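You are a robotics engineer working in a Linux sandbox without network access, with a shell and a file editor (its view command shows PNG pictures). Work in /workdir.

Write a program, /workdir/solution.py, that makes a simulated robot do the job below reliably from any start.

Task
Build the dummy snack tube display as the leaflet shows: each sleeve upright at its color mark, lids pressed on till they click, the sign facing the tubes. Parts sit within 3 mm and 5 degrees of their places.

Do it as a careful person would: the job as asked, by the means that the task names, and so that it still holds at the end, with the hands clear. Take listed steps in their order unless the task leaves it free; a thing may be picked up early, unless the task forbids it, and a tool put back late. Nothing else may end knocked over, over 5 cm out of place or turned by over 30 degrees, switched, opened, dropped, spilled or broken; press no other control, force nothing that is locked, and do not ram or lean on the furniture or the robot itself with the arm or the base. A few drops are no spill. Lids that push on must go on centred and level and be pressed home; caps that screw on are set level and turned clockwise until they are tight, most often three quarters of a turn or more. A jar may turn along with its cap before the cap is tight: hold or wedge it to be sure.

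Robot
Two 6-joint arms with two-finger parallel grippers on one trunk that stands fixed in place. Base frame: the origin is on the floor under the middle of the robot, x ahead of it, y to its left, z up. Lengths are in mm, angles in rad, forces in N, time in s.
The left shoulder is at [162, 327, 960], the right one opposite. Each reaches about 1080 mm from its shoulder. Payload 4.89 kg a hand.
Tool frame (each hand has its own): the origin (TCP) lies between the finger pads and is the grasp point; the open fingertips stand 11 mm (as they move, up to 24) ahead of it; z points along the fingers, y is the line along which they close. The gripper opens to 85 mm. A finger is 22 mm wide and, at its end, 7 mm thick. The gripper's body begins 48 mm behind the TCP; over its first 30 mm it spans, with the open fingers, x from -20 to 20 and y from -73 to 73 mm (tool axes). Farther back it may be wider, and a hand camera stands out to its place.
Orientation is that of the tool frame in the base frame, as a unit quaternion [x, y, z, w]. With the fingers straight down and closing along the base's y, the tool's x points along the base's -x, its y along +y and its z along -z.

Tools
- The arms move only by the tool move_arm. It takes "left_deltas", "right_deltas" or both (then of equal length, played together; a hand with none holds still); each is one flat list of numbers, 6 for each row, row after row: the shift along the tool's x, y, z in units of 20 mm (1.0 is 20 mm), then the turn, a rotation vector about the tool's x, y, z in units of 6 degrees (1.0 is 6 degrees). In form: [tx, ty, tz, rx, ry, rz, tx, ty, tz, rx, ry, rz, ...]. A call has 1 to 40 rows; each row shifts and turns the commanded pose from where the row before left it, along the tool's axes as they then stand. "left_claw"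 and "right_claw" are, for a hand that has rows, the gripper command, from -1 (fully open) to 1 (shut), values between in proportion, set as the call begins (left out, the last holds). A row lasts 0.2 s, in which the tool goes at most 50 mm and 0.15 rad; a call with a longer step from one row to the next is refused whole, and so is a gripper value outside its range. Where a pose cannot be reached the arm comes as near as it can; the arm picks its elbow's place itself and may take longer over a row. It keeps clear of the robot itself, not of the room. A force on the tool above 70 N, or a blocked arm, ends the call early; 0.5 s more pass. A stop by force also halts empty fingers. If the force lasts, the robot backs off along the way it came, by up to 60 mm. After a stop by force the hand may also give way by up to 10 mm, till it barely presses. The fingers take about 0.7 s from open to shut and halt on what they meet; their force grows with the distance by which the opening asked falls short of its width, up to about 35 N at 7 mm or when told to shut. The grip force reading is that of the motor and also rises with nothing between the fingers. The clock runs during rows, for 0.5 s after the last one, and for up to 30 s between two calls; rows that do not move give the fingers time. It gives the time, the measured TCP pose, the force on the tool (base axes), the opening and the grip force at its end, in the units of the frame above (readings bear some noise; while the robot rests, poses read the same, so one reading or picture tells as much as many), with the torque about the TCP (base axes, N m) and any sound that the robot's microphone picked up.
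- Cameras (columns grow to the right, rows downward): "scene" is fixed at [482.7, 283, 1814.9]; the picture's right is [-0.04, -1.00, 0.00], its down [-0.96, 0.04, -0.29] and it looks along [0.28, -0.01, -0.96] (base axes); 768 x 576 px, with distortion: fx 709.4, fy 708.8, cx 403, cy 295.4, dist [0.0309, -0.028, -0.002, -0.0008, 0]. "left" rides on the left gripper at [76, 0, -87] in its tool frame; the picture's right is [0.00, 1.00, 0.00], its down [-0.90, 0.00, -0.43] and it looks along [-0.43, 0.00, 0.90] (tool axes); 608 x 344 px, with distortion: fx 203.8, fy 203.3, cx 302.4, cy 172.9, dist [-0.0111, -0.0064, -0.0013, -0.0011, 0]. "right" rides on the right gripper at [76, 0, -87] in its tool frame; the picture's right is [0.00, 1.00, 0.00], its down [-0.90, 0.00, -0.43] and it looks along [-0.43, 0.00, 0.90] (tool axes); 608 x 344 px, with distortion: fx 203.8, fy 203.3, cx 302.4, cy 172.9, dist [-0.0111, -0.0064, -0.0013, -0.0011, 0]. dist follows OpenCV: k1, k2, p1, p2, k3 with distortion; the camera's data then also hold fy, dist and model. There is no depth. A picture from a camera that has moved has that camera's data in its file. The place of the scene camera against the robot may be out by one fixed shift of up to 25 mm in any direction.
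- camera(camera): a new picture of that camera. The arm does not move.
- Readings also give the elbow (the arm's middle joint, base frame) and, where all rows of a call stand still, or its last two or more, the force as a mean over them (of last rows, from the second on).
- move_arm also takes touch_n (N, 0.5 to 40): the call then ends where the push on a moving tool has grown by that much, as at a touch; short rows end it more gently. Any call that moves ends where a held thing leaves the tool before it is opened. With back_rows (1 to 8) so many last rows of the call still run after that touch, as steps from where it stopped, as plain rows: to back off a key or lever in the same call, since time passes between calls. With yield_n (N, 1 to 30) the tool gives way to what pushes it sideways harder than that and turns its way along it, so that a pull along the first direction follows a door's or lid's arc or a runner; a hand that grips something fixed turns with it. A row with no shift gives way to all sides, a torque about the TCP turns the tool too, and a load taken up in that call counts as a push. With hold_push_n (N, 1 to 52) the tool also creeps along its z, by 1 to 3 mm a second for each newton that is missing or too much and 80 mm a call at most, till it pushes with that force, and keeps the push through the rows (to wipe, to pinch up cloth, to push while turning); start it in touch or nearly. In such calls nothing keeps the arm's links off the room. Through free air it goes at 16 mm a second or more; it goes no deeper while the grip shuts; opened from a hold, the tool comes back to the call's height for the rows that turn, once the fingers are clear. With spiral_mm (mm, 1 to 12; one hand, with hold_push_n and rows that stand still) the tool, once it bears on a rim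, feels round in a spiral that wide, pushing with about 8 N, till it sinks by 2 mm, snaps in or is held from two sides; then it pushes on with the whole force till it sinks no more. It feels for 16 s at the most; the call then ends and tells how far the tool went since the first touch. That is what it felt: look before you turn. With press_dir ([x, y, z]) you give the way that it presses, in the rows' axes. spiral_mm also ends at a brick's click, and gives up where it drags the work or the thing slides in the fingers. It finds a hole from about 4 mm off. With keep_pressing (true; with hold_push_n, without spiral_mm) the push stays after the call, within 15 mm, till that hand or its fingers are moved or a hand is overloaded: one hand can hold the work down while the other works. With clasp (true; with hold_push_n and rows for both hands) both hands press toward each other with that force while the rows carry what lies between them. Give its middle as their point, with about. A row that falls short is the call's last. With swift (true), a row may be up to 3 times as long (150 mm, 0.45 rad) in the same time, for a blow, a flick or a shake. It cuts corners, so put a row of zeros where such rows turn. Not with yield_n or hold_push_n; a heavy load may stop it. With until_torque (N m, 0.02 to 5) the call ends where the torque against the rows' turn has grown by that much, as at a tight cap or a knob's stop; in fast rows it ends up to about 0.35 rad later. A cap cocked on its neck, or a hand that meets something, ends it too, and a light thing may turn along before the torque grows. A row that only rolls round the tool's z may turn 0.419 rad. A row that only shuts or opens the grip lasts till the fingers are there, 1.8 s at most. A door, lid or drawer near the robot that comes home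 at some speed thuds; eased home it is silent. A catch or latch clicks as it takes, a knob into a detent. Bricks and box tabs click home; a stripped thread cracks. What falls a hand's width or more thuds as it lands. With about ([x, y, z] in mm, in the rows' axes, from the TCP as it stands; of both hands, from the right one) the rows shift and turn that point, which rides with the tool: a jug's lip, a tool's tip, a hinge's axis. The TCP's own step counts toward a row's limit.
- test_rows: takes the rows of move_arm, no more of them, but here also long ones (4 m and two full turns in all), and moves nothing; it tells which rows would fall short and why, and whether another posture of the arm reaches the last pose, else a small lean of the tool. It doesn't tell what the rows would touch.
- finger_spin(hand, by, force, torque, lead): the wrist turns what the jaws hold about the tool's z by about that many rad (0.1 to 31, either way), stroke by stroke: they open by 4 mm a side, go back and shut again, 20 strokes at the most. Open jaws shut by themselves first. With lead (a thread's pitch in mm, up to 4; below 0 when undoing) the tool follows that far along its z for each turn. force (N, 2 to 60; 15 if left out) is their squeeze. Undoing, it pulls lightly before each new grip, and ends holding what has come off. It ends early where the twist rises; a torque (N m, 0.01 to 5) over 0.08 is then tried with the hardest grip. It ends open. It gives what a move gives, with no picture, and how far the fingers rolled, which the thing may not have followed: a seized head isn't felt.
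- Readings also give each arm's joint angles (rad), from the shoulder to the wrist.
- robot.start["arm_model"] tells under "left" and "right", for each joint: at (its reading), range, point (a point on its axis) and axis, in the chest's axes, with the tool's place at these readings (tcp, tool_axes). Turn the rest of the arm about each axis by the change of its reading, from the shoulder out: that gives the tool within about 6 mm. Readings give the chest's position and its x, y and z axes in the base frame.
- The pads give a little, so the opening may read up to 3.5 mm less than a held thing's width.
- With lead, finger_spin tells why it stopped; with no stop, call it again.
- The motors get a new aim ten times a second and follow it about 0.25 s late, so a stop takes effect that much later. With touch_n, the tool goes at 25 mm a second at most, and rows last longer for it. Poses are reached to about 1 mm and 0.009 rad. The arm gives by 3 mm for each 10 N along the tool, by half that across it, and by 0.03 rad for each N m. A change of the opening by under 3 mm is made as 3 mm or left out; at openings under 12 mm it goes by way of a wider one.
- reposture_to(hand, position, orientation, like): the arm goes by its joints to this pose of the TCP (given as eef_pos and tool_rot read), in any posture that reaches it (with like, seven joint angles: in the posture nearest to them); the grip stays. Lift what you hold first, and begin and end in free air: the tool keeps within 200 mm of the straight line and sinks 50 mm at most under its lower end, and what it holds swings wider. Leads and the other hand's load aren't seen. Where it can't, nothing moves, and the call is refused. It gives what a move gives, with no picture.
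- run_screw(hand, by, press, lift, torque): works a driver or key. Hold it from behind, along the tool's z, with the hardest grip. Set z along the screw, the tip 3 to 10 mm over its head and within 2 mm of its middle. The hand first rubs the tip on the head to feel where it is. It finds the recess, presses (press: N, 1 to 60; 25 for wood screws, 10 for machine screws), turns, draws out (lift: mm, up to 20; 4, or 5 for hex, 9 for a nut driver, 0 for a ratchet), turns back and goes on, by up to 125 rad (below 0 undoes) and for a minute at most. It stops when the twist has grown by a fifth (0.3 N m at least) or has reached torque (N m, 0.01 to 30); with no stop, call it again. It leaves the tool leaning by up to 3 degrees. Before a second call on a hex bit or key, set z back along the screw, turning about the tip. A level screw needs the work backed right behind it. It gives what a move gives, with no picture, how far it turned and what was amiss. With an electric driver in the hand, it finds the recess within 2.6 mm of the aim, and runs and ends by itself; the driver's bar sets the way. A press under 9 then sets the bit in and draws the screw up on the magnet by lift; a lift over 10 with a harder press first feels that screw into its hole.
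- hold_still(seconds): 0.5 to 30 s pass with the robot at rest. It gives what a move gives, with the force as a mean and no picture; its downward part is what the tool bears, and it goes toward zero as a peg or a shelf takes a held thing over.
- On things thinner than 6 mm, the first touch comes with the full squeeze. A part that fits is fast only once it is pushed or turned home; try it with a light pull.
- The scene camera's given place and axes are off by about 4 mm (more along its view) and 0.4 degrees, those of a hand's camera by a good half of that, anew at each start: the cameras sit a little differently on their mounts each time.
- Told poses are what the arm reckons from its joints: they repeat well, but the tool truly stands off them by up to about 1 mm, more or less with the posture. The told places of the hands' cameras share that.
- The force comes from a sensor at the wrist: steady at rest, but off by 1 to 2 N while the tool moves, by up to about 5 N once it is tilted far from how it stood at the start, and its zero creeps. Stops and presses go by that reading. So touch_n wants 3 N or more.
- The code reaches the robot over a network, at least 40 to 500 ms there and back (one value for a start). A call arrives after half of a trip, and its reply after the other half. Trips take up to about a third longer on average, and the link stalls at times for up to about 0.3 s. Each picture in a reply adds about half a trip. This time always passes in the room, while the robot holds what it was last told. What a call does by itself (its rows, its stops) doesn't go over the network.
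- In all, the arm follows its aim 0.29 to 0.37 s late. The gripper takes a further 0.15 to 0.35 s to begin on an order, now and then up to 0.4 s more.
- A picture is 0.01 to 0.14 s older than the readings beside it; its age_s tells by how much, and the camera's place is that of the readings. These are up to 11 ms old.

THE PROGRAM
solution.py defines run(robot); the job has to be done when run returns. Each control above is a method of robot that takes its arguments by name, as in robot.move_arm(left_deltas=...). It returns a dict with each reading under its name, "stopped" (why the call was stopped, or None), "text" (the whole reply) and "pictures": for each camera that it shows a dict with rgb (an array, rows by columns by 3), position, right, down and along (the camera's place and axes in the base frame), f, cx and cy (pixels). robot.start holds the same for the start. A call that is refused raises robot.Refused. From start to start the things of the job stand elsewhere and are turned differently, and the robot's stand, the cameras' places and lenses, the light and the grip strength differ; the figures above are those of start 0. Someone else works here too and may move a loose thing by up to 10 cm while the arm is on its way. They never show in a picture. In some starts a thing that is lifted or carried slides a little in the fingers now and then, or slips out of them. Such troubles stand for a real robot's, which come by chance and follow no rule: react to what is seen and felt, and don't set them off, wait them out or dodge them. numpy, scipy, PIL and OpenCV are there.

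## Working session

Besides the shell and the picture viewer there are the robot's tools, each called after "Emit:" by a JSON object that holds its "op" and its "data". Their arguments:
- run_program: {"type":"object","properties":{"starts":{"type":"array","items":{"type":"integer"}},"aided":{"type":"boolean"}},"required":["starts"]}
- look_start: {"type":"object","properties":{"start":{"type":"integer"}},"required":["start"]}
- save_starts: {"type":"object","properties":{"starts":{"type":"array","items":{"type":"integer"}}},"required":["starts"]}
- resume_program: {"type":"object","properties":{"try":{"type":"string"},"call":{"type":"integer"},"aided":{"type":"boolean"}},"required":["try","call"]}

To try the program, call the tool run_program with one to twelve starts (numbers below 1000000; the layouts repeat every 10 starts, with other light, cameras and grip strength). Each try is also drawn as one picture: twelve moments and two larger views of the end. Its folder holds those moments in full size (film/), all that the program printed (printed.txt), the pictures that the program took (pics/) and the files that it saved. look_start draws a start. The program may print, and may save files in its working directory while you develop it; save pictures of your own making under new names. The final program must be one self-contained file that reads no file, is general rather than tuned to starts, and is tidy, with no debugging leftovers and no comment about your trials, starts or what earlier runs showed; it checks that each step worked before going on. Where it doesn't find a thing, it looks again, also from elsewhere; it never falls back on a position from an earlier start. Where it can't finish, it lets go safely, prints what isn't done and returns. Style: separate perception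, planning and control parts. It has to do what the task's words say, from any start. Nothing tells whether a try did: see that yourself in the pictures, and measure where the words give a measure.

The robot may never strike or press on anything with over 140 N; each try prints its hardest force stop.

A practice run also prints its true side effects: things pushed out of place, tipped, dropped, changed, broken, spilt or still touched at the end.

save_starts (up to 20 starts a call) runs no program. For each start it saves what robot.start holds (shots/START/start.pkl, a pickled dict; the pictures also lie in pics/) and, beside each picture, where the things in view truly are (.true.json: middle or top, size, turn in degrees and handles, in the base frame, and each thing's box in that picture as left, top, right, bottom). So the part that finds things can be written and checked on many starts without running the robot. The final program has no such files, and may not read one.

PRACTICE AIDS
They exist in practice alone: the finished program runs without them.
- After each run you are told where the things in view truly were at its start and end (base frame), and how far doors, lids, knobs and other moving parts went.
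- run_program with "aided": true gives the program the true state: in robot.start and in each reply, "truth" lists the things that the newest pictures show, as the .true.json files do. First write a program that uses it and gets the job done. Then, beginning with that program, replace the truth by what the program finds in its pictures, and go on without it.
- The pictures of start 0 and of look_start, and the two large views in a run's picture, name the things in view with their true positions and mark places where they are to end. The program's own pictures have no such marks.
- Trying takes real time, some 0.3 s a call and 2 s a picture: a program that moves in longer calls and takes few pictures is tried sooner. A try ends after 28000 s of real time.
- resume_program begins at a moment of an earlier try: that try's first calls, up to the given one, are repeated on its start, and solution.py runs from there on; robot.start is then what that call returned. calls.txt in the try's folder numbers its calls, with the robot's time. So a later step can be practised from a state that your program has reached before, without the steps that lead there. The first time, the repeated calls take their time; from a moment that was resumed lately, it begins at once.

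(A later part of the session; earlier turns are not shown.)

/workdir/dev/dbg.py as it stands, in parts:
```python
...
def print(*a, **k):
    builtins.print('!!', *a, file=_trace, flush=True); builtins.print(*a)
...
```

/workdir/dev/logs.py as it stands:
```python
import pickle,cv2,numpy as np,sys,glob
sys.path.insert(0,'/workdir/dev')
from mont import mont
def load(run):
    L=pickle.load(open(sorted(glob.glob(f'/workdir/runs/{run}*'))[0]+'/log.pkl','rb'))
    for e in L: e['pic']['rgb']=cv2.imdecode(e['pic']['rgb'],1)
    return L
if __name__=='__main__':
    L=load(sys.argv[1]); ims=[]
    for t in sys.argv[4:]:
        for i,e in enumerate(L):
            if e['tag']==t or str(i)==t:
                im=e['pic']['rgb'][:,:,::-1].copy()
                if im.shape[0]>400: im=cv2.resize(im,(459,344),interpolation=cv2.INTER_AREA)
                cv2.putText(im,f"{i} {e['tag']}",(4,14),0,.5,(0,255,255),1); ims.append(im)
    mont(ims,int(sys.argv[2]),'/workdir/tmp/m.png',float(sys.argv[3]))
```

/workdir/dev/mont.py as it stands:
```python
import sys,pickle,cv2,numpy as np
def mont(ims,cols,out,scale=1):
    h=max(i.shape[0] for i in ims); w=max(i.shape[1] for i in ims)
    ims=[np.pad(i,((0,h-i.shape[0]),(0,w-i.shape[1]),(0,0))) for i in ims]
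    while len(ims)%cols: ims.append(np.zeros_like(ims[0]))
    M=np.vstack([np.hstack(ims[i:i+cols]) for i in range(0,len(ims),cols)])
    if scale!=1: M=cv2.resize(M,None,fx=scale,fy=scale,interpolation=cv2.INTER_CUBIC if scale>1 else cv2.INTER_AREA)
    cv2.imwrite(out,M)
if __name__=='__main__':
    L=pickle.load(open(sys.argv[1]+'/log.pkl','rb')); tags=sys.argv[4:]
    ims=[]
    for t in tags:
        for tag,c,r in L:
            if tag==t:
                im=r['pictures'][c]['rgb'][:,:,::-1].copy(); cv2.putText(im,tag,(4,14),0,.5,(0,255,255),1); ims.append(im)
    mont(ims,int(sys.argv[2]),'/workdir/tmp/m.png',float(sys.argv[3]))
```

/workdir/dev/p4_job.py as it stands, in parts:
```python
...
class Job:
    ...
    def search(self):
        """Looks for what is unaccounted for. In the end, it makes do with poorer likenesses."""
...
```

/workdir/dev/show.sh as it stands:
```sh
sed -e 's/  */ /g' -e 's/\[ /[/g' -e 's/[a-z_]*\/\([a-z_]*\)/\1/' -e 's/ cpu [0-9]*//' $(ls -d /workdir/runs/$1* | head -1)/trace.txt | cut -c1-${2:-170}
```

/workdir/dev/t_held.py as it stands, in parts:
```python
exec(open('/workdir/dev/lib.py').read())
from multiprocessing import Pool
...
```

```bash
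cd /workdir/dev; sh show.sh 026_start46 175 | awk '/^--- step 24/{n++} n>=1' | grep -v "^ #" | sed -n '5,32p' | cut -c1-150; echo; sh show.sh 026_start46 175 | grep -n "TILTED" | head -3; sh show.sh 026_start46 175 | awk '/^== left core/{n++} n>=3' | head -32 | cut -c1-150
```

```text
 measure sleeve [695.6 437.4 782.3] True e0.7 err[1.6 0.4 -0.7] tilt 0
 . 545.8 take l n3 open=51 p[695.6 437.5 815.9] e[-0.1 0. 0.2] r[4 0 1] F[0.1 -0.3 0.2] w52.4 
 measure sleeve [695.9 437.1 782.3] True e0.7 err[1.9 0.1 -0.7] tilt 0
 . 548.3 carry l n3 p[695.5 437.3 835.9] e[-0.2 -0.2 0.2] r[1 -4 1] F[0.4 -0.3 -0.8] w52.4 
 . 554.0 carry l n24 p[789.8 229.4 936.7] e[0.4 -0.1 0.1] r[-6 -2 8] F[0.1 -0.3 -0.3] w52.4 
 measure_held True SLID [-0.6 0.2 1.3] 0.1 err[1.2 1.4 -2.4] tilt 1
 measure_stand True [811.5 314.5 739.5] -95.68 err[0.5 -0.5 0. ] tilt 0
 . 557.3 line_up l n3 p[788.5 229.8 930.7] e[-0.1 0.1 -0. ] r[-4 0 6] F[0.2 -0.6 0. ] w52.4 
 measure_held True same err[1.2 2. -2.8] tilt 1
 measure_stand True [811.5 314.5 739.6] -95.70 err[0.5 -0.5 0.1] tilt 0
 . 560.7 insert l n21 touch=5 p[788.5 229.5 921.3] e[-0.1 -0.2 80.5] r[-3 0 5] F[-0.5 -0.7 -0.5] w52.4 TOUCH 
 . 563.8 insert l n28 touch=13 p[789.1 229.4 901.4] e[0.6 -0.1 62.6] r[2 -1 3] F[-0.5 -0.5 0.9] w52.9 TOUCH 
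 . 566.0 insert l n7 p[788.7 229.7 931.5] e[-0.4 0.3 0.2] r[3 2 5] F[-0.8 -0.3 0. ] w52.4 
 TILTED wooden core [781. 107. 779.] 116
 measure_held True SLID [-5.8 -0. -10.6] 0.0 err[3.2 6.3 -11.8] tilt 3
 measure_stand True [811.6 314.5 739.6] -95.71 err[0.6 -0.5 0.1] tilt 0
 . 569.2 line_up l n5 p[786.6 224.2 919.9] e[-0.1 0.4 -0.3] r[1 0 4] F[-0.2 -0.3 -0.2] w52.4 
 TILTED wooden core [776. 69. 764.] 90
 measure_held True SLID [2.8 -0. -9. ] 2.2 err[1.7 2.2 -2.9] tilt 3
 measure_stand True [811.7 314.7 739.6] -95.69 err[0.7 -0.3 0.1] tilt 0
 . 571.8 line_up l n3 p[788.1 228. 916.3] e[-0.3 -0.5 -0.1] r[-1 -4 3] F[0.2 0.1 0.5] w52.4 
 TILTED wooden core [776. 69. 764.] 90
 measure_held True same err[1.2 2.1 -3.1] tilt 1
 measure_stand True [811.7 314.6 739.5] -95.71 err[0.7 -0.4 0. ] tilt 0
 . 573.8 line_up l n3 p[787.8 229.4 910.8] e[-0.4 0.9 -0.4] r[-1 -3 3] F[-0.7 -0.6 0.3] w52.4 
 TILTED wooden core [776. 69. 764.] 90
 measure_held True same err[1.7 1.2 -3.3] tilt 1
 measure_stand True [811.8 314.4 739.7] -95.70 err[0.8 -0.6 0.2] tilt 0

358: TILTED wooden core [781. 107. 779.] 116
363: TILTED wooden core [776. 69. 764.] 90
368: TILTED wooden core [776. 69. 764.] 90
== left core [787.6 562.1 780.6] lean [0. -0.] to [788.7 228.9 871.1] [70. -0.] cost 4
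 . 213.2 take l n17 open=72 p[787. 562.1 867.3] e[-0.6 -0. -0.5] r[-2 5 1] F[-0.2 -0.1 -0.8] w72.4 
 # 43 left take
 . 217.0 take l n5 touch=8 p[788.2 562.2 812.9] e[0.2 0.5 0. ] r[-1 6 5] F[-0.5 0.1 -0.1] w72.4 
 # 44 left take
 measure core [788. 561.9 780.6] True e0.7 err[1. -0.1 -0.4] tilt 0
 . 219.6 take l n3 open=28 p[788.5 562. 813.1] e[-0.1 0. 0.2] r[1 5 3] F[-0.5 0.1 0. ] w47.2 
 # 45 left take
 measure core [788. 561.9 780.6] True e0.7 err[1. -0.1 -1.4] tilt 0
 . 222.0 carry l n3 p[788.5 561.7 833. ] e[0. -0.3 -0.1] r[-2 4 2] F[-0.1 0. -1.6] w47.2 
 . 228.1 carry l n26 p[788.5 228.3 870.8] e[-0.2 -0.6 -0.4] r[-2 1 -4] F[-0.2 -0.2 -1.2] w47.2 
 # 46 left line_up
 measure_held True same err[1.1 -0. -0.8] tilt 0
 measure_stand True [811.8 314.7 739.5] -95.74 err[0.8 -0.3 -0. ] tilt 0
 . 231.4 line_up l n4 p[788.8 230.2 864. ] e[0.2 0.5 0.4] r[-1 1 -3] F[0.1 -0.3 -1.5] w47.2 
 # 47 left line_up
 measure_held True same err[0.9 0.7 -0.5] tilt 0
 measure_stand True [811.7 314.8 739.5] -95.74 err[0.7 -0.2 -0. ] tilt 0
 . 236.2 insert l n10 touch=5 p[789.3 229.9 840.1] e[0.8 0.2 3.3] r[-2 2 -2] F[-0.3 0.2 0.2] w47.2 TOUCH 
 . 238.1 release l n3 open=60 p[789.3 229.9 840.1] e[0. 0. 0.] r[-1 1 -2] F[-0.3 -0.2 -0.5] w59.9 
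 . 240.1 release l n6 p[789.1 229.8 900.1] e[-0.2 -0.1 0. ] r[-1 1 -2] F[-0.3 0. -1.3] w59.9 
 # 48 left add_part
 measure_stand True [811.5 314.4 739.5] -95.72 err[0.5 -0.6 -0. ] tilt 0
 measure_placed True [86.8 -13.9 27. ] err[0. 0.3 -0.3] tilt 0
--- step 7 call 117: adding a sleeve
== left sleeve pink [870.2 552.7 782.3] lean [100. -0.] to [798.1 317. 936.9] [100. -0.] cost 0
 . 245.1 take l n14 open=78 p[870.2 552.9 871.7] e[0. 0.2 1. ] r[5 0 1] F[-0.3 0. -0.5] w78.0 
 # 49 left take
 . 249.0 take l n5 touch=8 p[869. 553. 815.1] e[-0.7 -0.1 -0.6] r[6 0 1] F[-0.6 -0.2 0.4] w78.0 
 # 50 left take
 measure sleeve [869.6 553.1 782.3] True e0.7 err[0.6 0.1 -0.7] tilt 0
 . 252.2 take l n3 open=51 p[869.2 552.4 815.8] e[0. -0.2 0.3] r[3 -2 1] F[0.2 -0.2 -0.6] w52.9 
```

```bash
cd /workdir/dev; sh show.sh 026_start46 175 | awk '/^--- step 24/{n++} n>=1' | grep "^ #" | head -9 | tr '\n' ' '; sh show.sh 026_start46 175 | awk '/^--- step 16/{n++} n>=1' | grep "^ #" | head -12 | tr '\n' ' '; ls ../runs/026_start46/; cat ../runs/026_start46/calls.txt | sed -n '215,228p' | cut -c1-200
```

```text
 # 87 left take  # 88 left take  # 89 left take  # 90 left line_up  # 91 left line_up  # 92 left line_up  # 93 left line_up  # 94 left line_up  # 95 left line_up  # 71 left take  # 72 left take  # 73 left look_at  # 74 left look_at  # 75 left look_at  # 76 left take  # 77 left take  # 78 left take  # 79 left line_up  # 80 left look_at  # 81 left look_at  # 82 left look_at calls.txt
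film
film.png
log.pkl
pics
printed.txt
solution.py
steps.pkl
trace.txt
215 539.0 s camera
216 542.5 s move_arm
217 542.7 s camera
218 545.8 s move_arm
219 546.1 s camera
220 548.3 s move_arm
221 554.0 s move_arm
222 554.2 s camera
223 557.3 s move_arm
224 557.6 s camera
225 560.7 s move_arm
226 563.8 s move_arm
227 566.0 s move_arm
228 566.3 s camera
```

```bash
cd /workdir/dev; python3 logs.py 026_start46 3 0.85 79 80 81 83 89 90 91 92 93
```

```text
(no output)
```

View /workdir/tmp/m.png

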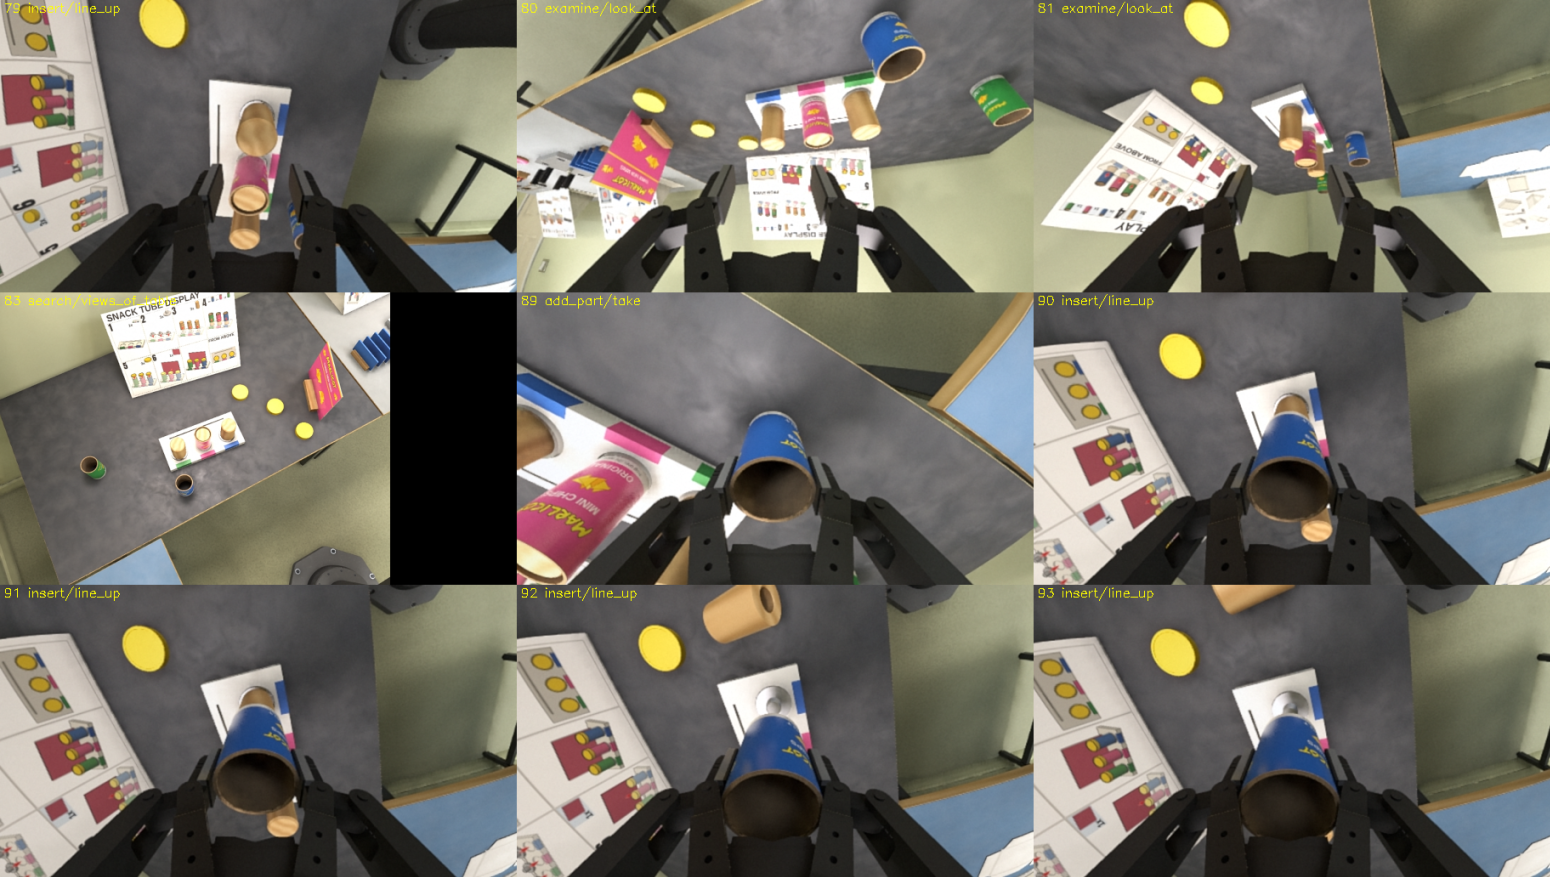

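```bash
cd /workdir/dev; cat > /tmp/a.py <<'EOF'
import pickle,glob,re,numpy as np
for d in sorted(glob.glob('/workdir/runs/02[16]_*')):
    L=pickle.load(open(d+'/log.pkl','rb')); T=open(d+'/trace.txt').read().split('\n'); out=[]; kind=None
    for k,l in enumerate(T):
        if l.startswith('== '): kind=l.split()[2]
        if kind=='sleeve' and 'take' in l and 'open=51' in l:
            m=re.match(r' # (\d+) (\w+)',T[k+1])
            if not m: out.append('X'); continue
            r=L[int(m[1])]['readings']; h=m[2]
            nxt=[x for x in T[k+1:k+14] if 'measure_held' in x or x.startswith('!!')]
            lost=nxt and ('False' in nxt[0] or '!!' in nxt[0])
            e=re.search(r'err\[(.*?)\]',nxt[0]) if nxt else None
            out.append(f"{r[h+'_width']}/{r[h+'_gripper_force']}{'L' if lost else '['+' '.join(e[1].split())+']' if e else ''}")
    print(d[-2:],' '.join(out))
EOF
python3 /tmp/a.py; sh show.sh 026_start48 175 | awk '/^== right sleeve/{n++} n>=1' | grep -v "^ #" | grep -E "^==|!!|open=51|open=44|measure_held|TOUCH|locate|stopped" | head -50 | cut -c1-150
```

```text
30 52.8/4.4[-0. -0.4 -0.5] 53.2/5.5[-0.3 -1.4 0.3] 52.8/4.8[0.2 -0.5 0.5]
31 
32 52.3/6.4[-0.4 -0.9 0.4] 52.8/7.4[-0.5 -0.4 0.4] 52.8/7.0[0.4 -0.6 0.2]
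33 
34 53.2/5.5[-0.3 0.5 1.7] 52.8/5.0[-0.7 1.3 0.6] 52.8/2.2[0.3 1.4 1.8]
35 53.2/6.3[-1.3 -0.1 -0.3] 53.2/7.5[-0.7 0.5 -0.6] 52.8/6.4[-0.9 -0.5 -0.6]
36 53.2/10.3[-0.6 -0.2 -0.6] 53.2/10.7[-0.3 0.3 -1.2] 52.8/8.9[-0.6 -0.1 -0.7]
37 52.8/7.4[0.8 1. 0.5] 52.8/8.0[0.8 0.6 0.2] 52.8/7.5[1.3 0.3 0.4] 53.2/7.7[1.1 0.4 0.9]
38 52.8/4.3[1.6 0.8 1.1] 52.8/8.7[1.3 -0.1 1.2] 53.2/8.9[0.9 -0.3 0.6]
39 53.2/5.6[-0.5 -0.6 -0.1] 52.4/4.7[-1.2 -0.2 0.2] 53.6/5.7[-0.6 -0. 0.6]
40 53.3/6.5[0.3 0.1 0.6] 53.3/6.6[-0.4 -0.4 -0.5] 52.8/6.3[0.2 -0.8 -0.]
41 53.7/4.6[-1. -1.3 -0.7] 53.1/4.5[-0.6 -1. -1.7] 53.1/4.3[-0.9 -0.2 -1.5]
42 52.7/4.1[0.2 -0.3 0.4] 52.7/8.6[0.1 -0.6 -0.9] 52.5/5.8[-0.7 -0. -0.5]
43 52.9/6.0[0.3 0. 0.3] 52.9/9.7[-0.5 0.8 -0.2] 53.2/8.8[-0.1 0.5 0.4]
44 53.2/6.5[-0.4 -0.5 -0.1] 52.9/5.1[-0.9 0. 0.5] 52.9/4.3[-0.9 0.5 -0.4]
45 53.3/6.5[-1. -0.2 -0.2] 53.3/7.3[-0.6 -0.5 -0.6] 52.9/6.5[0. -0.7 -0.8]
46 52.9/6.2[0.3 0.4 -1.1] X 51.6/0.6L X 51.6/0.0L 52.4/5.1[1.2 1.4 -2.4] 53.2/6.5[0.7 -0.3 -0.9]
47 
48 X 50.8/0.1L 51.2/1.2[-0.9 0.1 0.3] 51.7/0.0L 51.7/0.1L 51.7/0.0L 52.0/1.8[-0.5 0.8 -1.8] 50.8/0.1L
49 
== right sleeve pink [925.1 -299.2 783.5] lean [70. -0.] to [739.6 -408.7 938.1] [60. -0.] cost 1
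 . 228.1 take r n3 open=51 p[924.7 -299.3 817. ] e[-0.2 -0.1 -0.4] r[-2 -5 3] F[0.3 0.4 0.8] w54.4 stopped in row 3 (right hand): the held thing left 
!! adding a sleeve: stopped in row 3 (right hand): the held thing left the tool; the commanded pose is now the measured one
 locate True n3 sleeve pink [926.1 -300.1 783.5] tilt 0 err[0.1 -0.1 0.5] tilt 0 (8s)
== right sleeve pink [926.1 -300.1 783.5] lean [-118.3 -0. ] to [739.6 -408.7 938.1] [-120. -0.] cost 0
 . 263.6 take r n3 open=51 p[926.5 -299.2 816.4] e[0. 0. 0.1] r[0 0 0] F[-0.2 0. 1. ] w50.8 
 measure_held False same err[-27.7 -178.1 122.3] tilt 0
 . 277.3 line_up r n3 open=44 p[740. -409.5 938.3] e[0. 0. 0.1] r[1 -4 0] F[0.2 0.4 0.7] w44.0 
!! adding a sleeve: the sleeve has left the fingers
 locate False n3 sleeve pink [739.3 -410.1 905.4] tilt 0 err[-27.7 -178.1 122.4] tilt 0 (5s)
 locate True n3 sleeve pink [766.7 -234. 783.5] tilt 0 err[-0.3 -2. 0.5] tilt 0 (7s)
== right sleeve pink [766.7 -234. 783.5] lean [86.4 -0. ] to [739.6 -408.7 938.1] [70. -0.] cost 4
 . 350.9 take r n3 open=51 p[767. -232.9 816.7] e[0. 0. 0.1] r[-2 -4 -1] F[-0.3 -0.1 0.9] w51.2 
 measure_held True same err[-0.9 0.1 0.3] tilt 1
 measure_held True same err[-0.6 -0.4 0.7] tilt 1
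 . 362.9 insert r n20 touch=5 p[739.1 -410. 923.3] e[-0. -0.3 83. ] r[2 0 1] F[-0.3 0.3 1.1] w51.2 TOUCH 
 . 365.8 insert r n29 touch=13 p[739.5 -410.2 903. ] e[0.4 -0.2 64.7] r[2 -3 1] F[-0.5 -0.1 1.9] w52.0 TOUCH 
 measure_held False same err[-0.9 -0.5 -20.5] tilt 0
 . 371.6 line_up r n3 open=44 p[738.6 -410.2 930.4] e[0. 0. -0.3] r[0 3 1] F[0.4 0.6 0. ] w46.8 ['heard: crack']
!! adding a sleeve: the sleeve is not seen in the fingers
 locate True n3 sleeve pink [629.5 -323.1 783.5] tilt 0 err[0.5 -2.1 0.5] tilt 0 (7s)
== right sleeve pink [629.5 -323.1 783.5] lean [-117.1 -0. ] to [739.6 -408.6 938. ] [-160. -0.] cost 4
 . 418.4 take r n3 open=51 p[628.9 -323.6 816.8] e[0. -0.1 0.1] r[4 3 -1] F[0.1 0.5 1.5] w51.7 
 measure_held False same err[111.7 -87.9 121.1] tilt 0
 . 427.1 line_up r n3 open=44 p[739.5 -408.7 937.3] e[-0.1 0. 0.1] r[3 0 -1] F[-0.9 -0.2 0.7] w44.4 
!! adding a sleeve: the sleeve has left the fingers
 locate True n3 sleeve pink [629.8 -323.4 783.5] tilt 0 err[0.8 -2.4 0.5] tilt 0 (6s)
== right sleeve pink [629.8 -323.4 783.5] lean [53.9 -0. ] to [739.6 -408.6 938. ] [30. -0.] cost 7
 . 466.8 take r n3 open=51 p[630.5 -323. 817.4] e[0. 0. 0.] r[-2 2 4] F[-0.1 1. 0.2] w51.7 
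 measure_held False same err[108.5 -85.5 120.7] tilt 0
 . 475.9 line_up r n3 open=44 p[739.6 -408.8 937.5] e[0. 0.1 0.1] r[-1 2 4] F[-0.5 0.4 0.8] w44.4 
!! adding a sleeve: the sleeve has left the fingers
 locate True n3 sleeve pink [631.8 -325.4 783.5] tilt 0 err[0.8 -2.4 0.5] tilt 0 (6s)
== right sleeve pink [631.8 -325.4 783.5] lean [84.9 -0. ] to [739.6 -408.6 938. ] [70. -0.] cost 5
 . 514.0 take r n3 open=51 p[632.2 -324.7 816.8] e[0. 0. 0.2] r[2 -2 2] F[0.6 0.6 0.6] w51.7 
 measure_held False same err[106.7 -83.9 121.6] tilt 0
 . 522.7 line_up r n3 open=44 p[739.6 -409. 938. ] e[0. 0. 0.1] r[3 -3 -3] F[-0.4 0.9 0.7] w44.4 
!! adding a sleeve: the sleeve has left the fingers
 locate True n3 sleeve pink [634.7 -326.3 783.5] tilt 0 err[0.7 -2.3 0.5] tilt 0 (9s)
== right sleeve pink [634.7 -326.3 783.5] lean [144.1 -0. ] to [739.6 -408.6 938. ] [120. -0.] cost 11
 . 566.2 take r n3 open=51 p[635.2 -325.5 816.7] e[0. 0. 0.1] r[2 0 0] F[-0.3 0.3 0.7] w52.0 
 measure_held True SLID [0.7 -0.2 2.5] 4.3 err[-0.5 0.8 -1.8] tilt 0
 measure_held True same err[-1.5 0.4 -2.3] tilt 4
 measure_held True SLID [-0.5 0. 0.4] 0.1 err[-1.8 0.8 -3.2] tilt 4
 . 580.5 insert r n20 touch=5 p[742.2 -412.9 905.5] e[0.1 0.8 62.8] r[-4 1 -2] F[0.3 -0.5 1.1] w52.4 TOUCH 
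 . 582.1 insert r n22 touch=13 p[742.1 -413. 905.2] e[-0.1 -0.1 64.5] r[-3 -2 -2] F[0.3 0.1 2. ] w52.4 TOUCH 
 measure_held True SLID [-6.8 -0.1 -10.1] 4.9 err[-6.9 11. -12.7] tilt 0
 measure_held True SLID [2.2 -0.2 -7.9] 3.4 err[-4.2 6.3 -3.8] tilt 6
 measure_held True same err[-4.4 6.1 -4.1] tilt 2
 measure_held True same err[-4.4 6.1 -4.3] tilt 2
```

```bash
cd /workdir/dev; sh show.sh 026_start48 260 | awk '/^== right sleeve/{n++} n>=1' | head -34 | cut -c1-230 | grep -v look_at;  sh show.sh 026_start46 260 | awk '/^== left sleeve/{n++} n==2' | head -14 | cut -c1-230
```

```text
== right sleeve pink [925.1 -299.2 783.5] lean [70. -0.] to [739.6 -408.7 938.1] [60. -0.] cost 1
 . 221.2 take r n12 open=78 p[924.8 -298.7 872.2] e[-0.2 0.5 0.3] r[-2 -5 3] F[-0.5 0.5 0.9] w78.0 
 # 46 right take
 . 225.0 take r n5 touch=8 p[925.1 -298.7 817.4] e[0. 0.8 0.5] r[-2 -6 3] F[-0.4 0.5 0.4] w78.0 
 # 47 right take
 measure sleeve [924.8 -299.5 783.5] True e0.7 err[-1.2 0.5 0.5] tilt 0
 . 228.1 take r n3 open=51 p[924.7 -299.3 817. ] e[-0.2 -0.1 -0.4] r[-2 -5 3] F[0.3 0.4 0.8] w54.4 stopped in row 3 (right hand): the held thing left the tool; the commanded pose is now the measured one ['heard: crack']
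!! adding a sleeve: stopped in row 3 (right hand): the held thing left the tool; the commanded pose is now the measured one
--- step 8 call 116: getting clear
 . 229.9 get_clear r n3 open=68 p[924.7 -299.3 817.1] e[0. 0. 0.1] r[-2 -5 3] F[0.1 0.2 0.8] w68.9 
 . 231.9 get_clear r n6 p[924.5 -299.5 877.2] e[-0.1 -0.2 0.2] r[-2 -5 3] F[0.3 0.6 0.6] w68.9 
--- step 9 call 118: examining a sleeve
 locate True n3 sleeve pink [926.1 -300.1 783.5] tilt 0 err[0.1 -0.1 0.5] tilt 0 (8s)
--- step 10 call 124: adding a sleeve
== right sleeve pink [926.1 -300.1 783.5] lean [-118.3 -0. ] to [739.6 -408.7 938.1] [-120. -0.] cost 0
 . 257.8 take r n10 open=78 p[925.9 -300.2 872.2] e[-0.2 -0. 0.3] r[0 -1 -1] F[-0.4 0.5 0.6] w78.0 
 # 51 right take
 . 261.4 take r n5 touch=8 p[926.5 -299.1 816.2] e[0.5 0.8 -0.7] r[0 0 0] F[0. 0. 0.8] w78.0 
 # 52 right take
 measure sleeve [925.9 -299.7 783.5] True e0.7 err[-0.1 0.3 0.5] tilt 0
 . 263.6 take r n3 open=51 p[926.5 -299.2 816.4] e[0. 0. 0.1] r[0 0 0] F[-0.2 0. 1. ] w50.8 
 # 53 right take
 measure sleeve [925.6 -299.8 783.5] True e0.7 err[-1.4 0.2 0.5] tilt 0
 . 266.0 carry r n3 p[926.4 -299.2 836.4] e[-0.1 0. 0. ] r[0 0 0] F[-0.4 0.9 -0.3] w50.8 
 . 274.4 carry r n38 p[739.8 -409.9 937.8] e[0.2 -1.2 -0.3] r[3 -5 2] F[0.1 0.2 0.4] w50.8 
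 # 54 right line_up
 measure_held False same err[-27.7 -178.1 122.3] tilt 0
 . 277.3 line_up r n3 open=44 p[740. -409.5 938.3] e[0. 0. 0.1] r[1 -4 0] F[0.2 0.4 0.7] w44.0 
== left sleeve blue [687.8 549.6 782.3] lean [90. -0.] to [789.4 229.5 936.7] [90. -0.] cost 0
 . 278.5 take l n10 open=78 p[688.1 549.9 870.8] e[0.4 0.3 0.1] r[-2 -2 4] F[0. -0.2 -0.8] w78.3 
 # 55 left take
 . 282.4 take l n5 touch=8 p[687.6 550.1 815.5] e[0. 0.3 -0.2] r[-2 -4 3] F[-0.2 -0.5 -0.5] w78.3 
 # 56 left take
 measure sleeve [687.6 550. 782.3] True e0.7 err[0.6 0. -0.7] tilt 0
 . 285.8 take l n3 open=51 p[687.9 550.3 815.2] e[0.2 0. -0.3] r[-2 -3 3] F[-0.5 -0.1 -0.3] w53.7 stopped in row 3 (left hand): the held thing left the tool; the commanded pose is now the measured one 
!! adding a sleeve: stopped in row 3 (left hand): the held thing left the tool; the commanded pose is now the measured one
--- step 9 call 137: getting clear
 . 287.7 get_clear l n3 open=68 p[687.9 550.3 815.1] e[0. 0. -0.1] r[-2 -3 3] F[-0.4 0. -0.5] w67.5 
 . 289.8 get_clear l n6 p[688. 550.3 875.6] e[0.1 -0. 0.4] r[-2 -3 3] F[-0.5 0.1 -0.8] w67.5 
--- step 10 call 139: examining a sleeve
 . 293.9 look_at l n16 p[604.6 535.6 907.1] e[-0.1 0.2 0.7] r[-1 -3 3] F[0.4 0.6 -0.9] w67.5 
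 # 57 left look_at
```

```bash
cd /workdir; sed -n '112,118p' runs/026_start48/calls.txt; cp solution.py /tmp/keep.py; cat > solution.py <<'EOF'
def run(robot):
    def call(op=None, n=1, move=0.0):
        k = dict(right_deltas=[0, 0, move, 0, 0, 0] * n)
        if op is not None: k['right_claw'] = 1 - op / 42.5
        r = robot.move_arm(**k)
        h = [l for l in r['text'].split('\n') if 'heard' in l]
        return f"{r['right_width']}/{r['right_gripper_force']}" + ('!' + r['stopped'][20:60] if r['stopped'] else '') + (str(h) if h else '')
    print(robot.start['right_width'], robot.start['time_s'])
    out = []
    for i in range(45):
        a = call(51, 3); out.append(a); call(78, 3)
        if '!' in a: out.append('then ' + call(51, 3)); break
    print(' '.join(out))
EOF
```

```text
112 221.2 s move_arm
113 221.4 s camera
114 225.0 s move_arm
115 225.1 s camera
116 228.1 s move_arm
117 229.9 s move_arm
118 231.9 s move_arm
```

Emit:
{"op": "resume_program", "data": {"try": "026_start48", "call": 115}}

```text
start 48: the program ran to its end; ended at 232 s after 3 calls; force stops 0; side effects: tubes pink broken; picture: runs/027_start48/film.png
truly, at the start (base frame, mm): display stand middle [752.0, -418.0, 751.0], turned -133.0 degrees; ballast weight middle [657.0, -275.0, 754.0], turned -65.0 degrees; wooden core middle [823.0, -139.0, 781.0], turned 82.0 degrees; green sleeve middle [900.0, -195.0, 783.0], turned -89.0 degrees; ballast weight middle [617.0, -358.0, 754.0], turned -62.0 degrees; wooden core middle [867.0, -456.0, 781.0], turned 143.0 degrees; pink sleeve middle [926.0, -300.0, 783.0], turned 150.0 degrees; ballast weight middle [684.0, -633.0, 754.0], turned -21.0 degrees; wooden core middle [995.0, -360.0, 781.0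], turned -9.0 degrees; blue sleeve middle [1014.0, -103.0, 783.0], turned -94.0 degrees; display sign middle [447.0, -695.0, 835.0], turned 126.0 degrees; tube lid middle [468.0, -528.0, 747.0], turned 131.0 degrees; tube lid middle [530.0, -457.0, 747.0], turned 41.0 degrees; tube lid middle [592.0, -703.0, 747.0], turned -92.0 degrees; sign rest middle [449.0, -693.0, 750.0], turned -144.0 degrees
truly, at the end (base frame, mm): display stand middle [752.0, -418.0, 751.0], turned -133.0 degrees; ballast weight middle [802.0, -345.0, 772.0], turned -65.0 degrees; wooden core middle [682.0, -473.0, 808.0], turned 142.0 degrees; green sleeve middle [900.0, -195.0, 783.0], turned -89.0 degrees; ballast weight middle [741.0, -409.0, 772.0], turned -62.0 degrees; wooden core middle [741.0, -409.0, 808.0], turned 144.0 degrees; pink sleeve middle [926.0, -300.0, 783.0], turned 150.0 degrees; ballast weight middle [682.0, -473.0, 772.0], turned -20.0 degrees; wooden core middle [801.0, -345.0, 808.0], turned -80.0 degrees; blue sleeve middle [1014.0, -103.0, 783.0], turned -94.0 degrees; display sign middle [447.0, -695.0, 835.0], turned 126.0 degrees; tube lid middle [468.0, -528.0, 747.0], turned 131.0 degrees; tube lid middle [530.0, -457.0, 747.0], turned 41.0 degrees; tube lid middle [592.0, -703.0, 747.0], turned -92.0 degrees; leaflet middle [1062.0, -534.0, 873.0], turned -139.0 degrees
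78.0 225.1
53.2/1.1!ght hand): the held thing left the tool;['heard: crack'] then 50.8/0.0
```

```bash
cd /workdir; cat > solution.py <<'EOF'
def run(robot):
    def call(op=None, n=1, move=0.0):
        k = dict(right_deltas=[0, 0, move, 0, 0, 0] * n)
        if op is not None: k['right_claw'] = 1 - op / 42.5
        t0 = call.t
        r = robot.move_arm(**k); call.t = r['time_s']
        h = [l for l in r['text'].split('\n') if 'heard' in l]
        return f"{r['right_width']}/{r['right_gripper_force']}" + (f"({call.t - t0:.1f}s)" if abs(call.t - t0 - 1.5) > .5 else '') + ('!' + r['stopped'][30:60] if r['stopped'] else '') + (str(h) if h else '')
    call.t = robot.start['time_s']
    for seq in [(57, 52)] * 6 + [(57, 51)] * 8 + [(63, 51)] * 6 + [(51,)] * 10:
        a = ' '.join(call(o, 3) for o in seq); print(seq, a, end=' | '); call(78, 3)
        if '!' in a: break
EOF
```

```text
(no output)
```

Emit:
{"op": "resume_program", "data": {"try": "026_start48", "call": 115}}

```text
start 48: the program ran to its end; ended at 376 s after 80 calls; force stops 0; side effects: none; picture: runs/028_start48/film.png
truly, at the start (base frame, mm): display stand middle [752.0, -418.0, 751.0], turned -133.0 degrees; ballast weight middle [657.0, -275.0, 754.0], turned -65.0 degrees; wooden core middle [823.0, -139.0, 781.0], turned 82.0 degrees; green sleeve middle [900.0, -195.0, 783.0], turned -89.0 degrees; ballast weight middle [617.0, -358.0, 754.0], turned -62.0 degrees; wooden core middle [867.0, -456.0, 781.0], turned 143.0 degrees; pink sleeve middle [926.0, -300.0, 783.0], turned 150.0 degrees; ballast weight middle [684.0, -633.0, 754.0], turned -21.0 degrees; wooden core middle [995.0, -360.0, 781.0], turned -9.0 degrees; blue sleeve middle [1014.0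, -103.0, 783.0], turned -94.0 degrees; display sign middle [447.0, -695.0, 835.0], turned 126.0 degrees; tube lid middle [468.0, -528.0, 747.0], turned 131.0 degrees; tube lid middle [530.0, -457.0, 747.0], turned 41.0 degrees; tube lid middle [592.0, -703.0, 747.0], turned -92.0 degrees; sign rest middle [449.0, -693.0, 750.0], turned -144.0 degrees
truly, at the end (base frame, mm): display stand middle [752.0, -418.0, 751.0], turned -133.0 degrees; ballast weight middle [802.0, -345.0, 772.0], turned -65.0 degrees; wooden core middle [682.0, -473.0, 808.0], turned 142.0 degrees; green sleeve middle [900.0, -195.0, 783.0], turned -89.0 degrees; ballast weight middle [741.0, -409.0, 772.0], turned -62.0 degrees; wooden core middle [741.0, -409.0, 808.0], turned 144.0 degrees; pink sleeve middle [926.0, -300.0, 783.0], turned 150.0 degrees; ballast weight middle [682.0, -473.0, 772.0], turned -20.0 degrees; wooden core middle [801.0, -345.0, 808.0], turned -80.0 degrees; blue sleeve middle [1014.0, -103.0, 783.0], turned -94.0 degrees; display sign middle [447.0, -695.0, 835.0], turned 126.0 degrees; tube lid middle [468.0, -528.0, 747.0], turned 131.0 degrees; tube lid middle [530.0, -457.0, 747.0], turned 41.0 degrees; tube lid middle [592.0, -703.0, 747.0], turned -92.0 degrees; leaflet middle [1062.0, -534.0, 873.0], turned -139.0 degrees
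(57, 52) 57.1/0.0 52.9/2.2 | (57, 52) 56.8/0.1(2.1s) 52.9/4.1 | (57, 52) 57.6/0.1 52.9/1.5 | (57, 52) 56.8/0.1 52.9/2.8 | (57, 52) 57.6/0.1 52.9/1.3 | (57, 52) 56.8/0.0 52.9/3.2 | (57, 51) 57.6/0.0 60.0/0.1(2.5s) | (57, 51) 57.1/0.1 51.2/0.0 | (57, 51) 57.1/0.0 51.2/0.0 | (57, 51) 57.1/0.0 51.2/0.0 | (57, 51) 57.1/0.0 51.2/0.0 | (57, 51) 57.1/0.1 51.2/0.1 | (57, 51) 57.1/0.1 51.2/0.0 | (57, 51) 57.1/0.0 51.2/0.0 | (63, 51) 63.2/0.0 51.2/0.1 | (63, 51) 63.2/0.0 51.2/0.0 | (63, 51) 63.2/0.2 51.2/0.2 | (63, 51) 63.2/0.0 51.2/0.1 | (63, 51) 63.2/0.0 51.2/0.0 | (63, 51) 63.2/0.1 51.2/0.1 | (51,) 51.2/0.0 | (51,) 51.2/0.1 | (51,) 51.2/0.0 | (51,) 51.2/0.0 | (51,) 51.2/0.1 | (51,) 51.2/0.0(2.1s) | (51,) 51.2/0.1 | (51,) 51.2/0.1 | (51,) 51.2/0.0 | (51,) 51.2/0.0 |
```

```bash
cd /workdir/dev; cat > /tmp/a.py <<'EOF'
exec(open('/workdir/dev/lib.py').read())
ims=[]
for run,ids in (('026_start48',None),('026_start46',None)):
    L=load(run)
    k=[i for i,e in enumerate(L) if e['tag'].endswith('take') and i>=46 and L[i-1]['tag'].endswith('take') and (run[-2:]=='48' or 55<i<90)]
    for i in (k[:3]+k[-3:-1]+k[7:8] if run[-2:]=='48' else k[:3]+k[-3:]):
        e=L[i]; im=cv2.resize(e['pic']['rgb'][110:300,205:400,::-1],None,fx=1.4,fy=1.4,interpolation=cv2.INTER_CUBIC)
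        cv2.putText(im,f"{run[-2:]} {i} w{e['readings'][e['cam']+'_width']}",(4,14),0,.5,(0,255,255),1); ims.append(im)
mont(ims,6,'/workdir/tmp/m.png',1.0)
EOF
python3 /tmp/a.py
```

```text
(no output)
```

View /workdir/tmp/m.png

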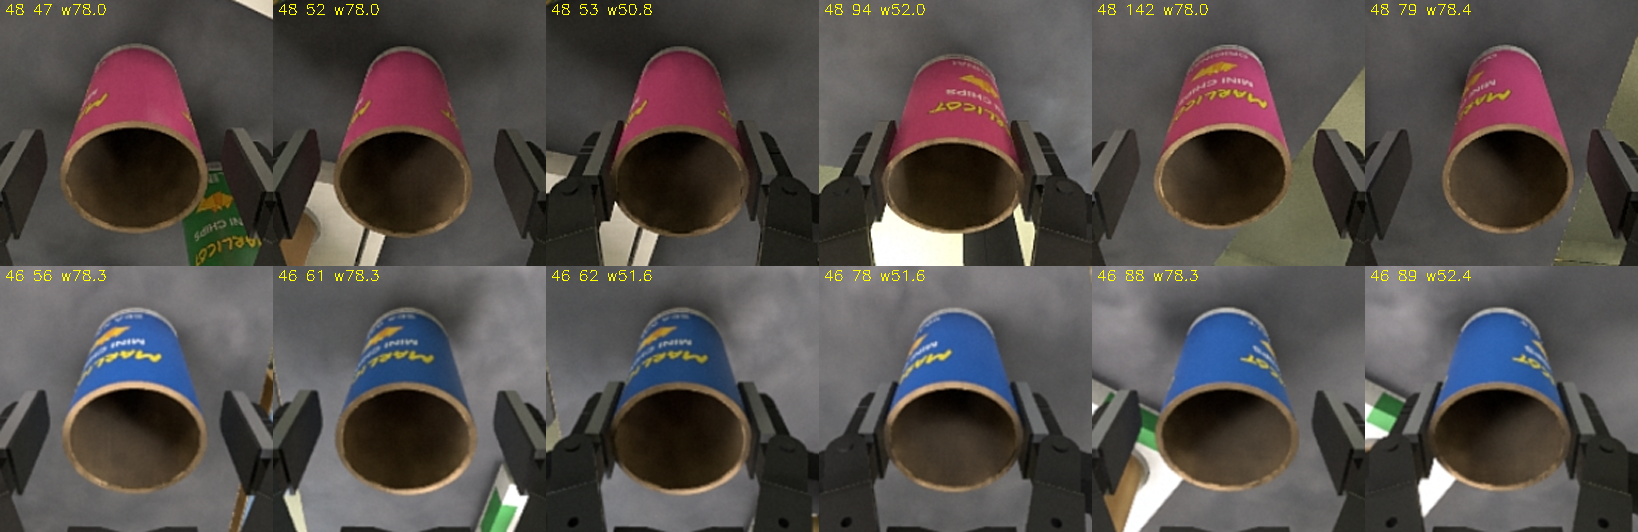

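```bash
cd /workdir; cat > solution.py <<'EOF'
def run(robot):
    H = 'right' if robot.start['right_width'] < 80 else 'left'
    def call(op=None, n=1, move=0.0):
        k = {H + '_deltas': [0, 0, move, 0, 0, 0] * n}
        if op is not None: k[H + '_claw'] = 1 - op / 42.5
        r = robot.move_arm(**k); call.r = r
        h = [l for l in r['text'].split('\n') if 'heard' in l]
        return f"{r[H + '_width']}/{r[H + '_gripper_force']}" + ('!' + r['stopped'][30:60] if r['stopped'] else '') + (str(h) if h else '')
    for o, n in [(53.5, 5), (53, 8), (52.5, 14), (52, 25), (51.5, 20), (51, 10)]:
        out = []
        for i in range(n):
            call(o + 4, 3); out.append(call(o, 3))
            if call.r[H + '_width'] > 54.5 or '!' in out[-1]: print(o, ' '.join(out), 'DENT'); return
        print(o, ' '.join(sorted({x.split('/')[0] for x in out})), '|', ' '.join(x.split('/')[1] for x in out))
EOF
grep -n "step 9 call" runs/026_start46/trace.txt
```

```text
225:--- step 9 call 137: getting clear
```

Emit:
{"op": "resume_program", "data": {"try": "026_start48", "call": 115}}

```text
start 48: the program ran to its end; ended at 446 s after 146 calls; force stops 0; side effects: tubes pink broken; picture: runs/029_start48/film.png
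truly, at the start (base frame, mm): display stand middle [752.0, -418.0, 751.0], turned -133.0 degrees; ballast weight middle [657.0, -275.0, 754.0], turned -65.0 degrees; wooden core middle [823.0, -139.0, 781.0], turned 82.0 degrees; green sleeve middle [900.0, -195.0, 783.0], turned -89.0 degrees; ballast weight middle [617.0, -358.0, 754.0], turned -62.0 degrees; wooden core middle [867.0, -456.0, 781.0], turned 143.0 degrees; pink sleeve middle [926.0, -300.0, 783.0], turned 150.0 degrees; ballast weight middle [684.0, -633.0, 754.0], turned -21.0 degrees; wooden core middle [995.0, -360.0, 781.0], turned -9.0 degrees; blue sleeve middle [1014.0, -103.0, 783.0], turned -94.0 degrees; display sign middle [447.0, -695.0, 835.0], turned 126.0 degrees; tube lid middle [468.0, -528.0, 747.0], turned 131.0 degrees; tube lid middle [530.0, -457.0, 747.0], turned 41.0 degrees; tube lid middle [592.0, -703.0, 747.0], turned -92.0 degrees; sign rest middle [449.0, -693.0, 750.0], turned -144.0 degrees
truly, at the end (base frame, mm): display stand middle [752.0, -418.0, 751.0], turned -133.0 degrees; ballast weight middle [802.0, -345.0, 772.0], turned -65.0 degrees; wooden core middle [682.0, -473.0, 808.0], turned 142.0 degrees; green sleeve middle [900.0, -195.0, 783.0], turned -89.0 degrees; ballast weight middle [741.0, -409.0, 772.0], turned -62.0 degrees; wooden core middle [741.0, -409.0, 808.0], turned 144.0 degrees; pink sleeve middle [926.0, -299.0, 783.0], turned 149.0 degrees; ballast weight middle [682.0, -473.0, 772.0], turned -20.0 degrees; wooden core middle [801.0, -345.0, 808.0], turned -80.0 degrees; blue sleeve middle [1014.0, -103.0, 783.0], turned -94.0 degrees; display sign middle [447.0, -695.0, 835.0], turned 126.0 degrees; tube lid middle [468.0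, -528.0, 747.0], turned 131.0 degrees; tube lid middle [530.0, -457.0, 747.0], turned 41.0 degrees; tube lid middle [592.0, -703.0, 747.0], turned -92.0 degrees; leaflet middle [1062.0, -534.0, 873.0], turned -139.0 degrees
53.5 54.1 | 0.1 0.1 0.1 0.0 0.1
53 53.2 | 0.3 0.1 0.1 0.2 0.1 0.0 0.0 0.1
52.5 52.9 53.2 | 2.1 1.2 0.1 0.0 0.2 0.0 0.1 0.0 0.1 0.1 0.0 0.0 0.0 0.1
52 52.9 | 2.0 0.7 2.4 1.1 2.7 1.1 3.1 1.4 2.9 1.3 3.4 1.8 2.9 1.8 2.3 1.3 3.2 1.5 2.7 1.3 2.6 1.5 3.2 0.7 3.0
51.5 52.4 | 3.6 4.5 4.4 4.2 4.0 4.1 4.5 4.3 4.4 4.5 4.3 4.1 4.2 4.4 4.3 4.1 4.1 4.3 4.5 4.6
51 54.4/0.1! the held thing left the tool;['heard: crack'] DENT
```

Emit:
{"op": "resume_program", "data": {"try": "026_start46", "call": 136}}

```text
start 46: the program ran to its end; ended at 511 s after 146 calls; force stops 0; side effects: tubes blue is still touched; picture: runs/030_start46/film.png
truly, at the start (base frame, mm): display stand middle [811.0, 315.0, 751.0], turned -96.0 degrees; ballast weight middle [741.0, 103.0, 754.0], turned 85.0 degrees; wooden core middle [688.0, 439.0, 781.0], turned 8.0 degrees; green sleeve middle [883.0, 671.0, 783.0], turned 86.0 degrees; ballast weight middle [668.0, 287.0, 754.0], turned -87.0 degrees; wooden core middle [787.0, 562.0, 781.0], turned -103.0 degrees; pink sleeve middle [869.0, 553.0, 783.0], turned 1.0 degrees; ballast weight middle [951.0, 268.0, 754.0], turned -89.0 degrees; wooden core middle [970.0, 517.0, 781.0], turned -147.0 degrees; blue sleeve middle [687.0, 550.0, 783.0], turned -56.0 degrees; display sign middle [775.0, -130.0, 835.0], turned 157.0 degrees; tube lid middle [678.0, -18.0, 747.0], turned 162.0 degrees; tube lid middle [805.0, 21.0, 747.0], turned -95.0 degrees; tube lid middle [913.0, 104.0, 747.0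], turned -164.0 degrees; sign rest middle [776.0, -128.0, 750.0], turned -113.0 degrees
truly, at the end (base frame, mm): display stand middle [811.0, 315.0, 751.0], turned -96.0 degrees; ballast weight middle [807.0, 402.0, 772.0], turned 85.0 degrees; wooden core middle [798.0, 317.0, 808.0], turned 8.0 degrees; green sleeve middle [883.0, 671.0, 783.0], turned 86.0 degrees; ballast weight middle [798.0, 317.0, 772.0], turned -87.0 degrees; wooden core middle [789.0, 229.0, 808.0], turned -33.0 degrees; pink sleeve middle [798.0, 317.0, 810.0], turned 0.0 degrees; ballast weight middle [788.0, 230.0, 772.0], turned -89.0 degrees; wooden core middle [807.0, 402.0, 808.0], turned 173.0 degrees; blue sleeve middle [687.0, 550.0, 783.0], turned -56.0 degrees; display sign middle [775.0, -130.0, 835.0], turned 157.0 degrees; tube lid middle [678.0, -18.0, 747.0], turned 162.0 degrees; tube lid middle [805.0, 21.0, 747.0], turned -95.0 degrees; tube lid middle [913.0, 104.0, 747.0], turned -164.0 degrees
53.5 53.2 | 0.0 0.0 0.1 0.1 0.0
53 53.2 | 0.2 0.0 0.1 0.0 0.1 0.1 0.0 0.1
52.5 52.9 53.2 | 1.9 0.4 0.4 0.1 0.0 0.1 0.1 0.0 0.1 0.0 0.1 0.1 0.1 0.1
52 52.9 | 2.3 0.4 2.7 0.6 2.5 0.7 2.7 1.4 2.6 1.2 2.7 1.6 3.0 1.4 3.3 1.7 2.8 1.4 2.9 1.1 2.5 1.9 2.3 1.3 3.2
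51.5 52.4 | 4.0 3.4 3.6 4.0 3.9 3.9 3.8 4.1 4.3 4.1 3.7 3.3 3.4 3.7 3.6 4.2 4.0 4.0 4.2 4.0
51 60.8/0.1!the held thing left the tool;  DENT
```

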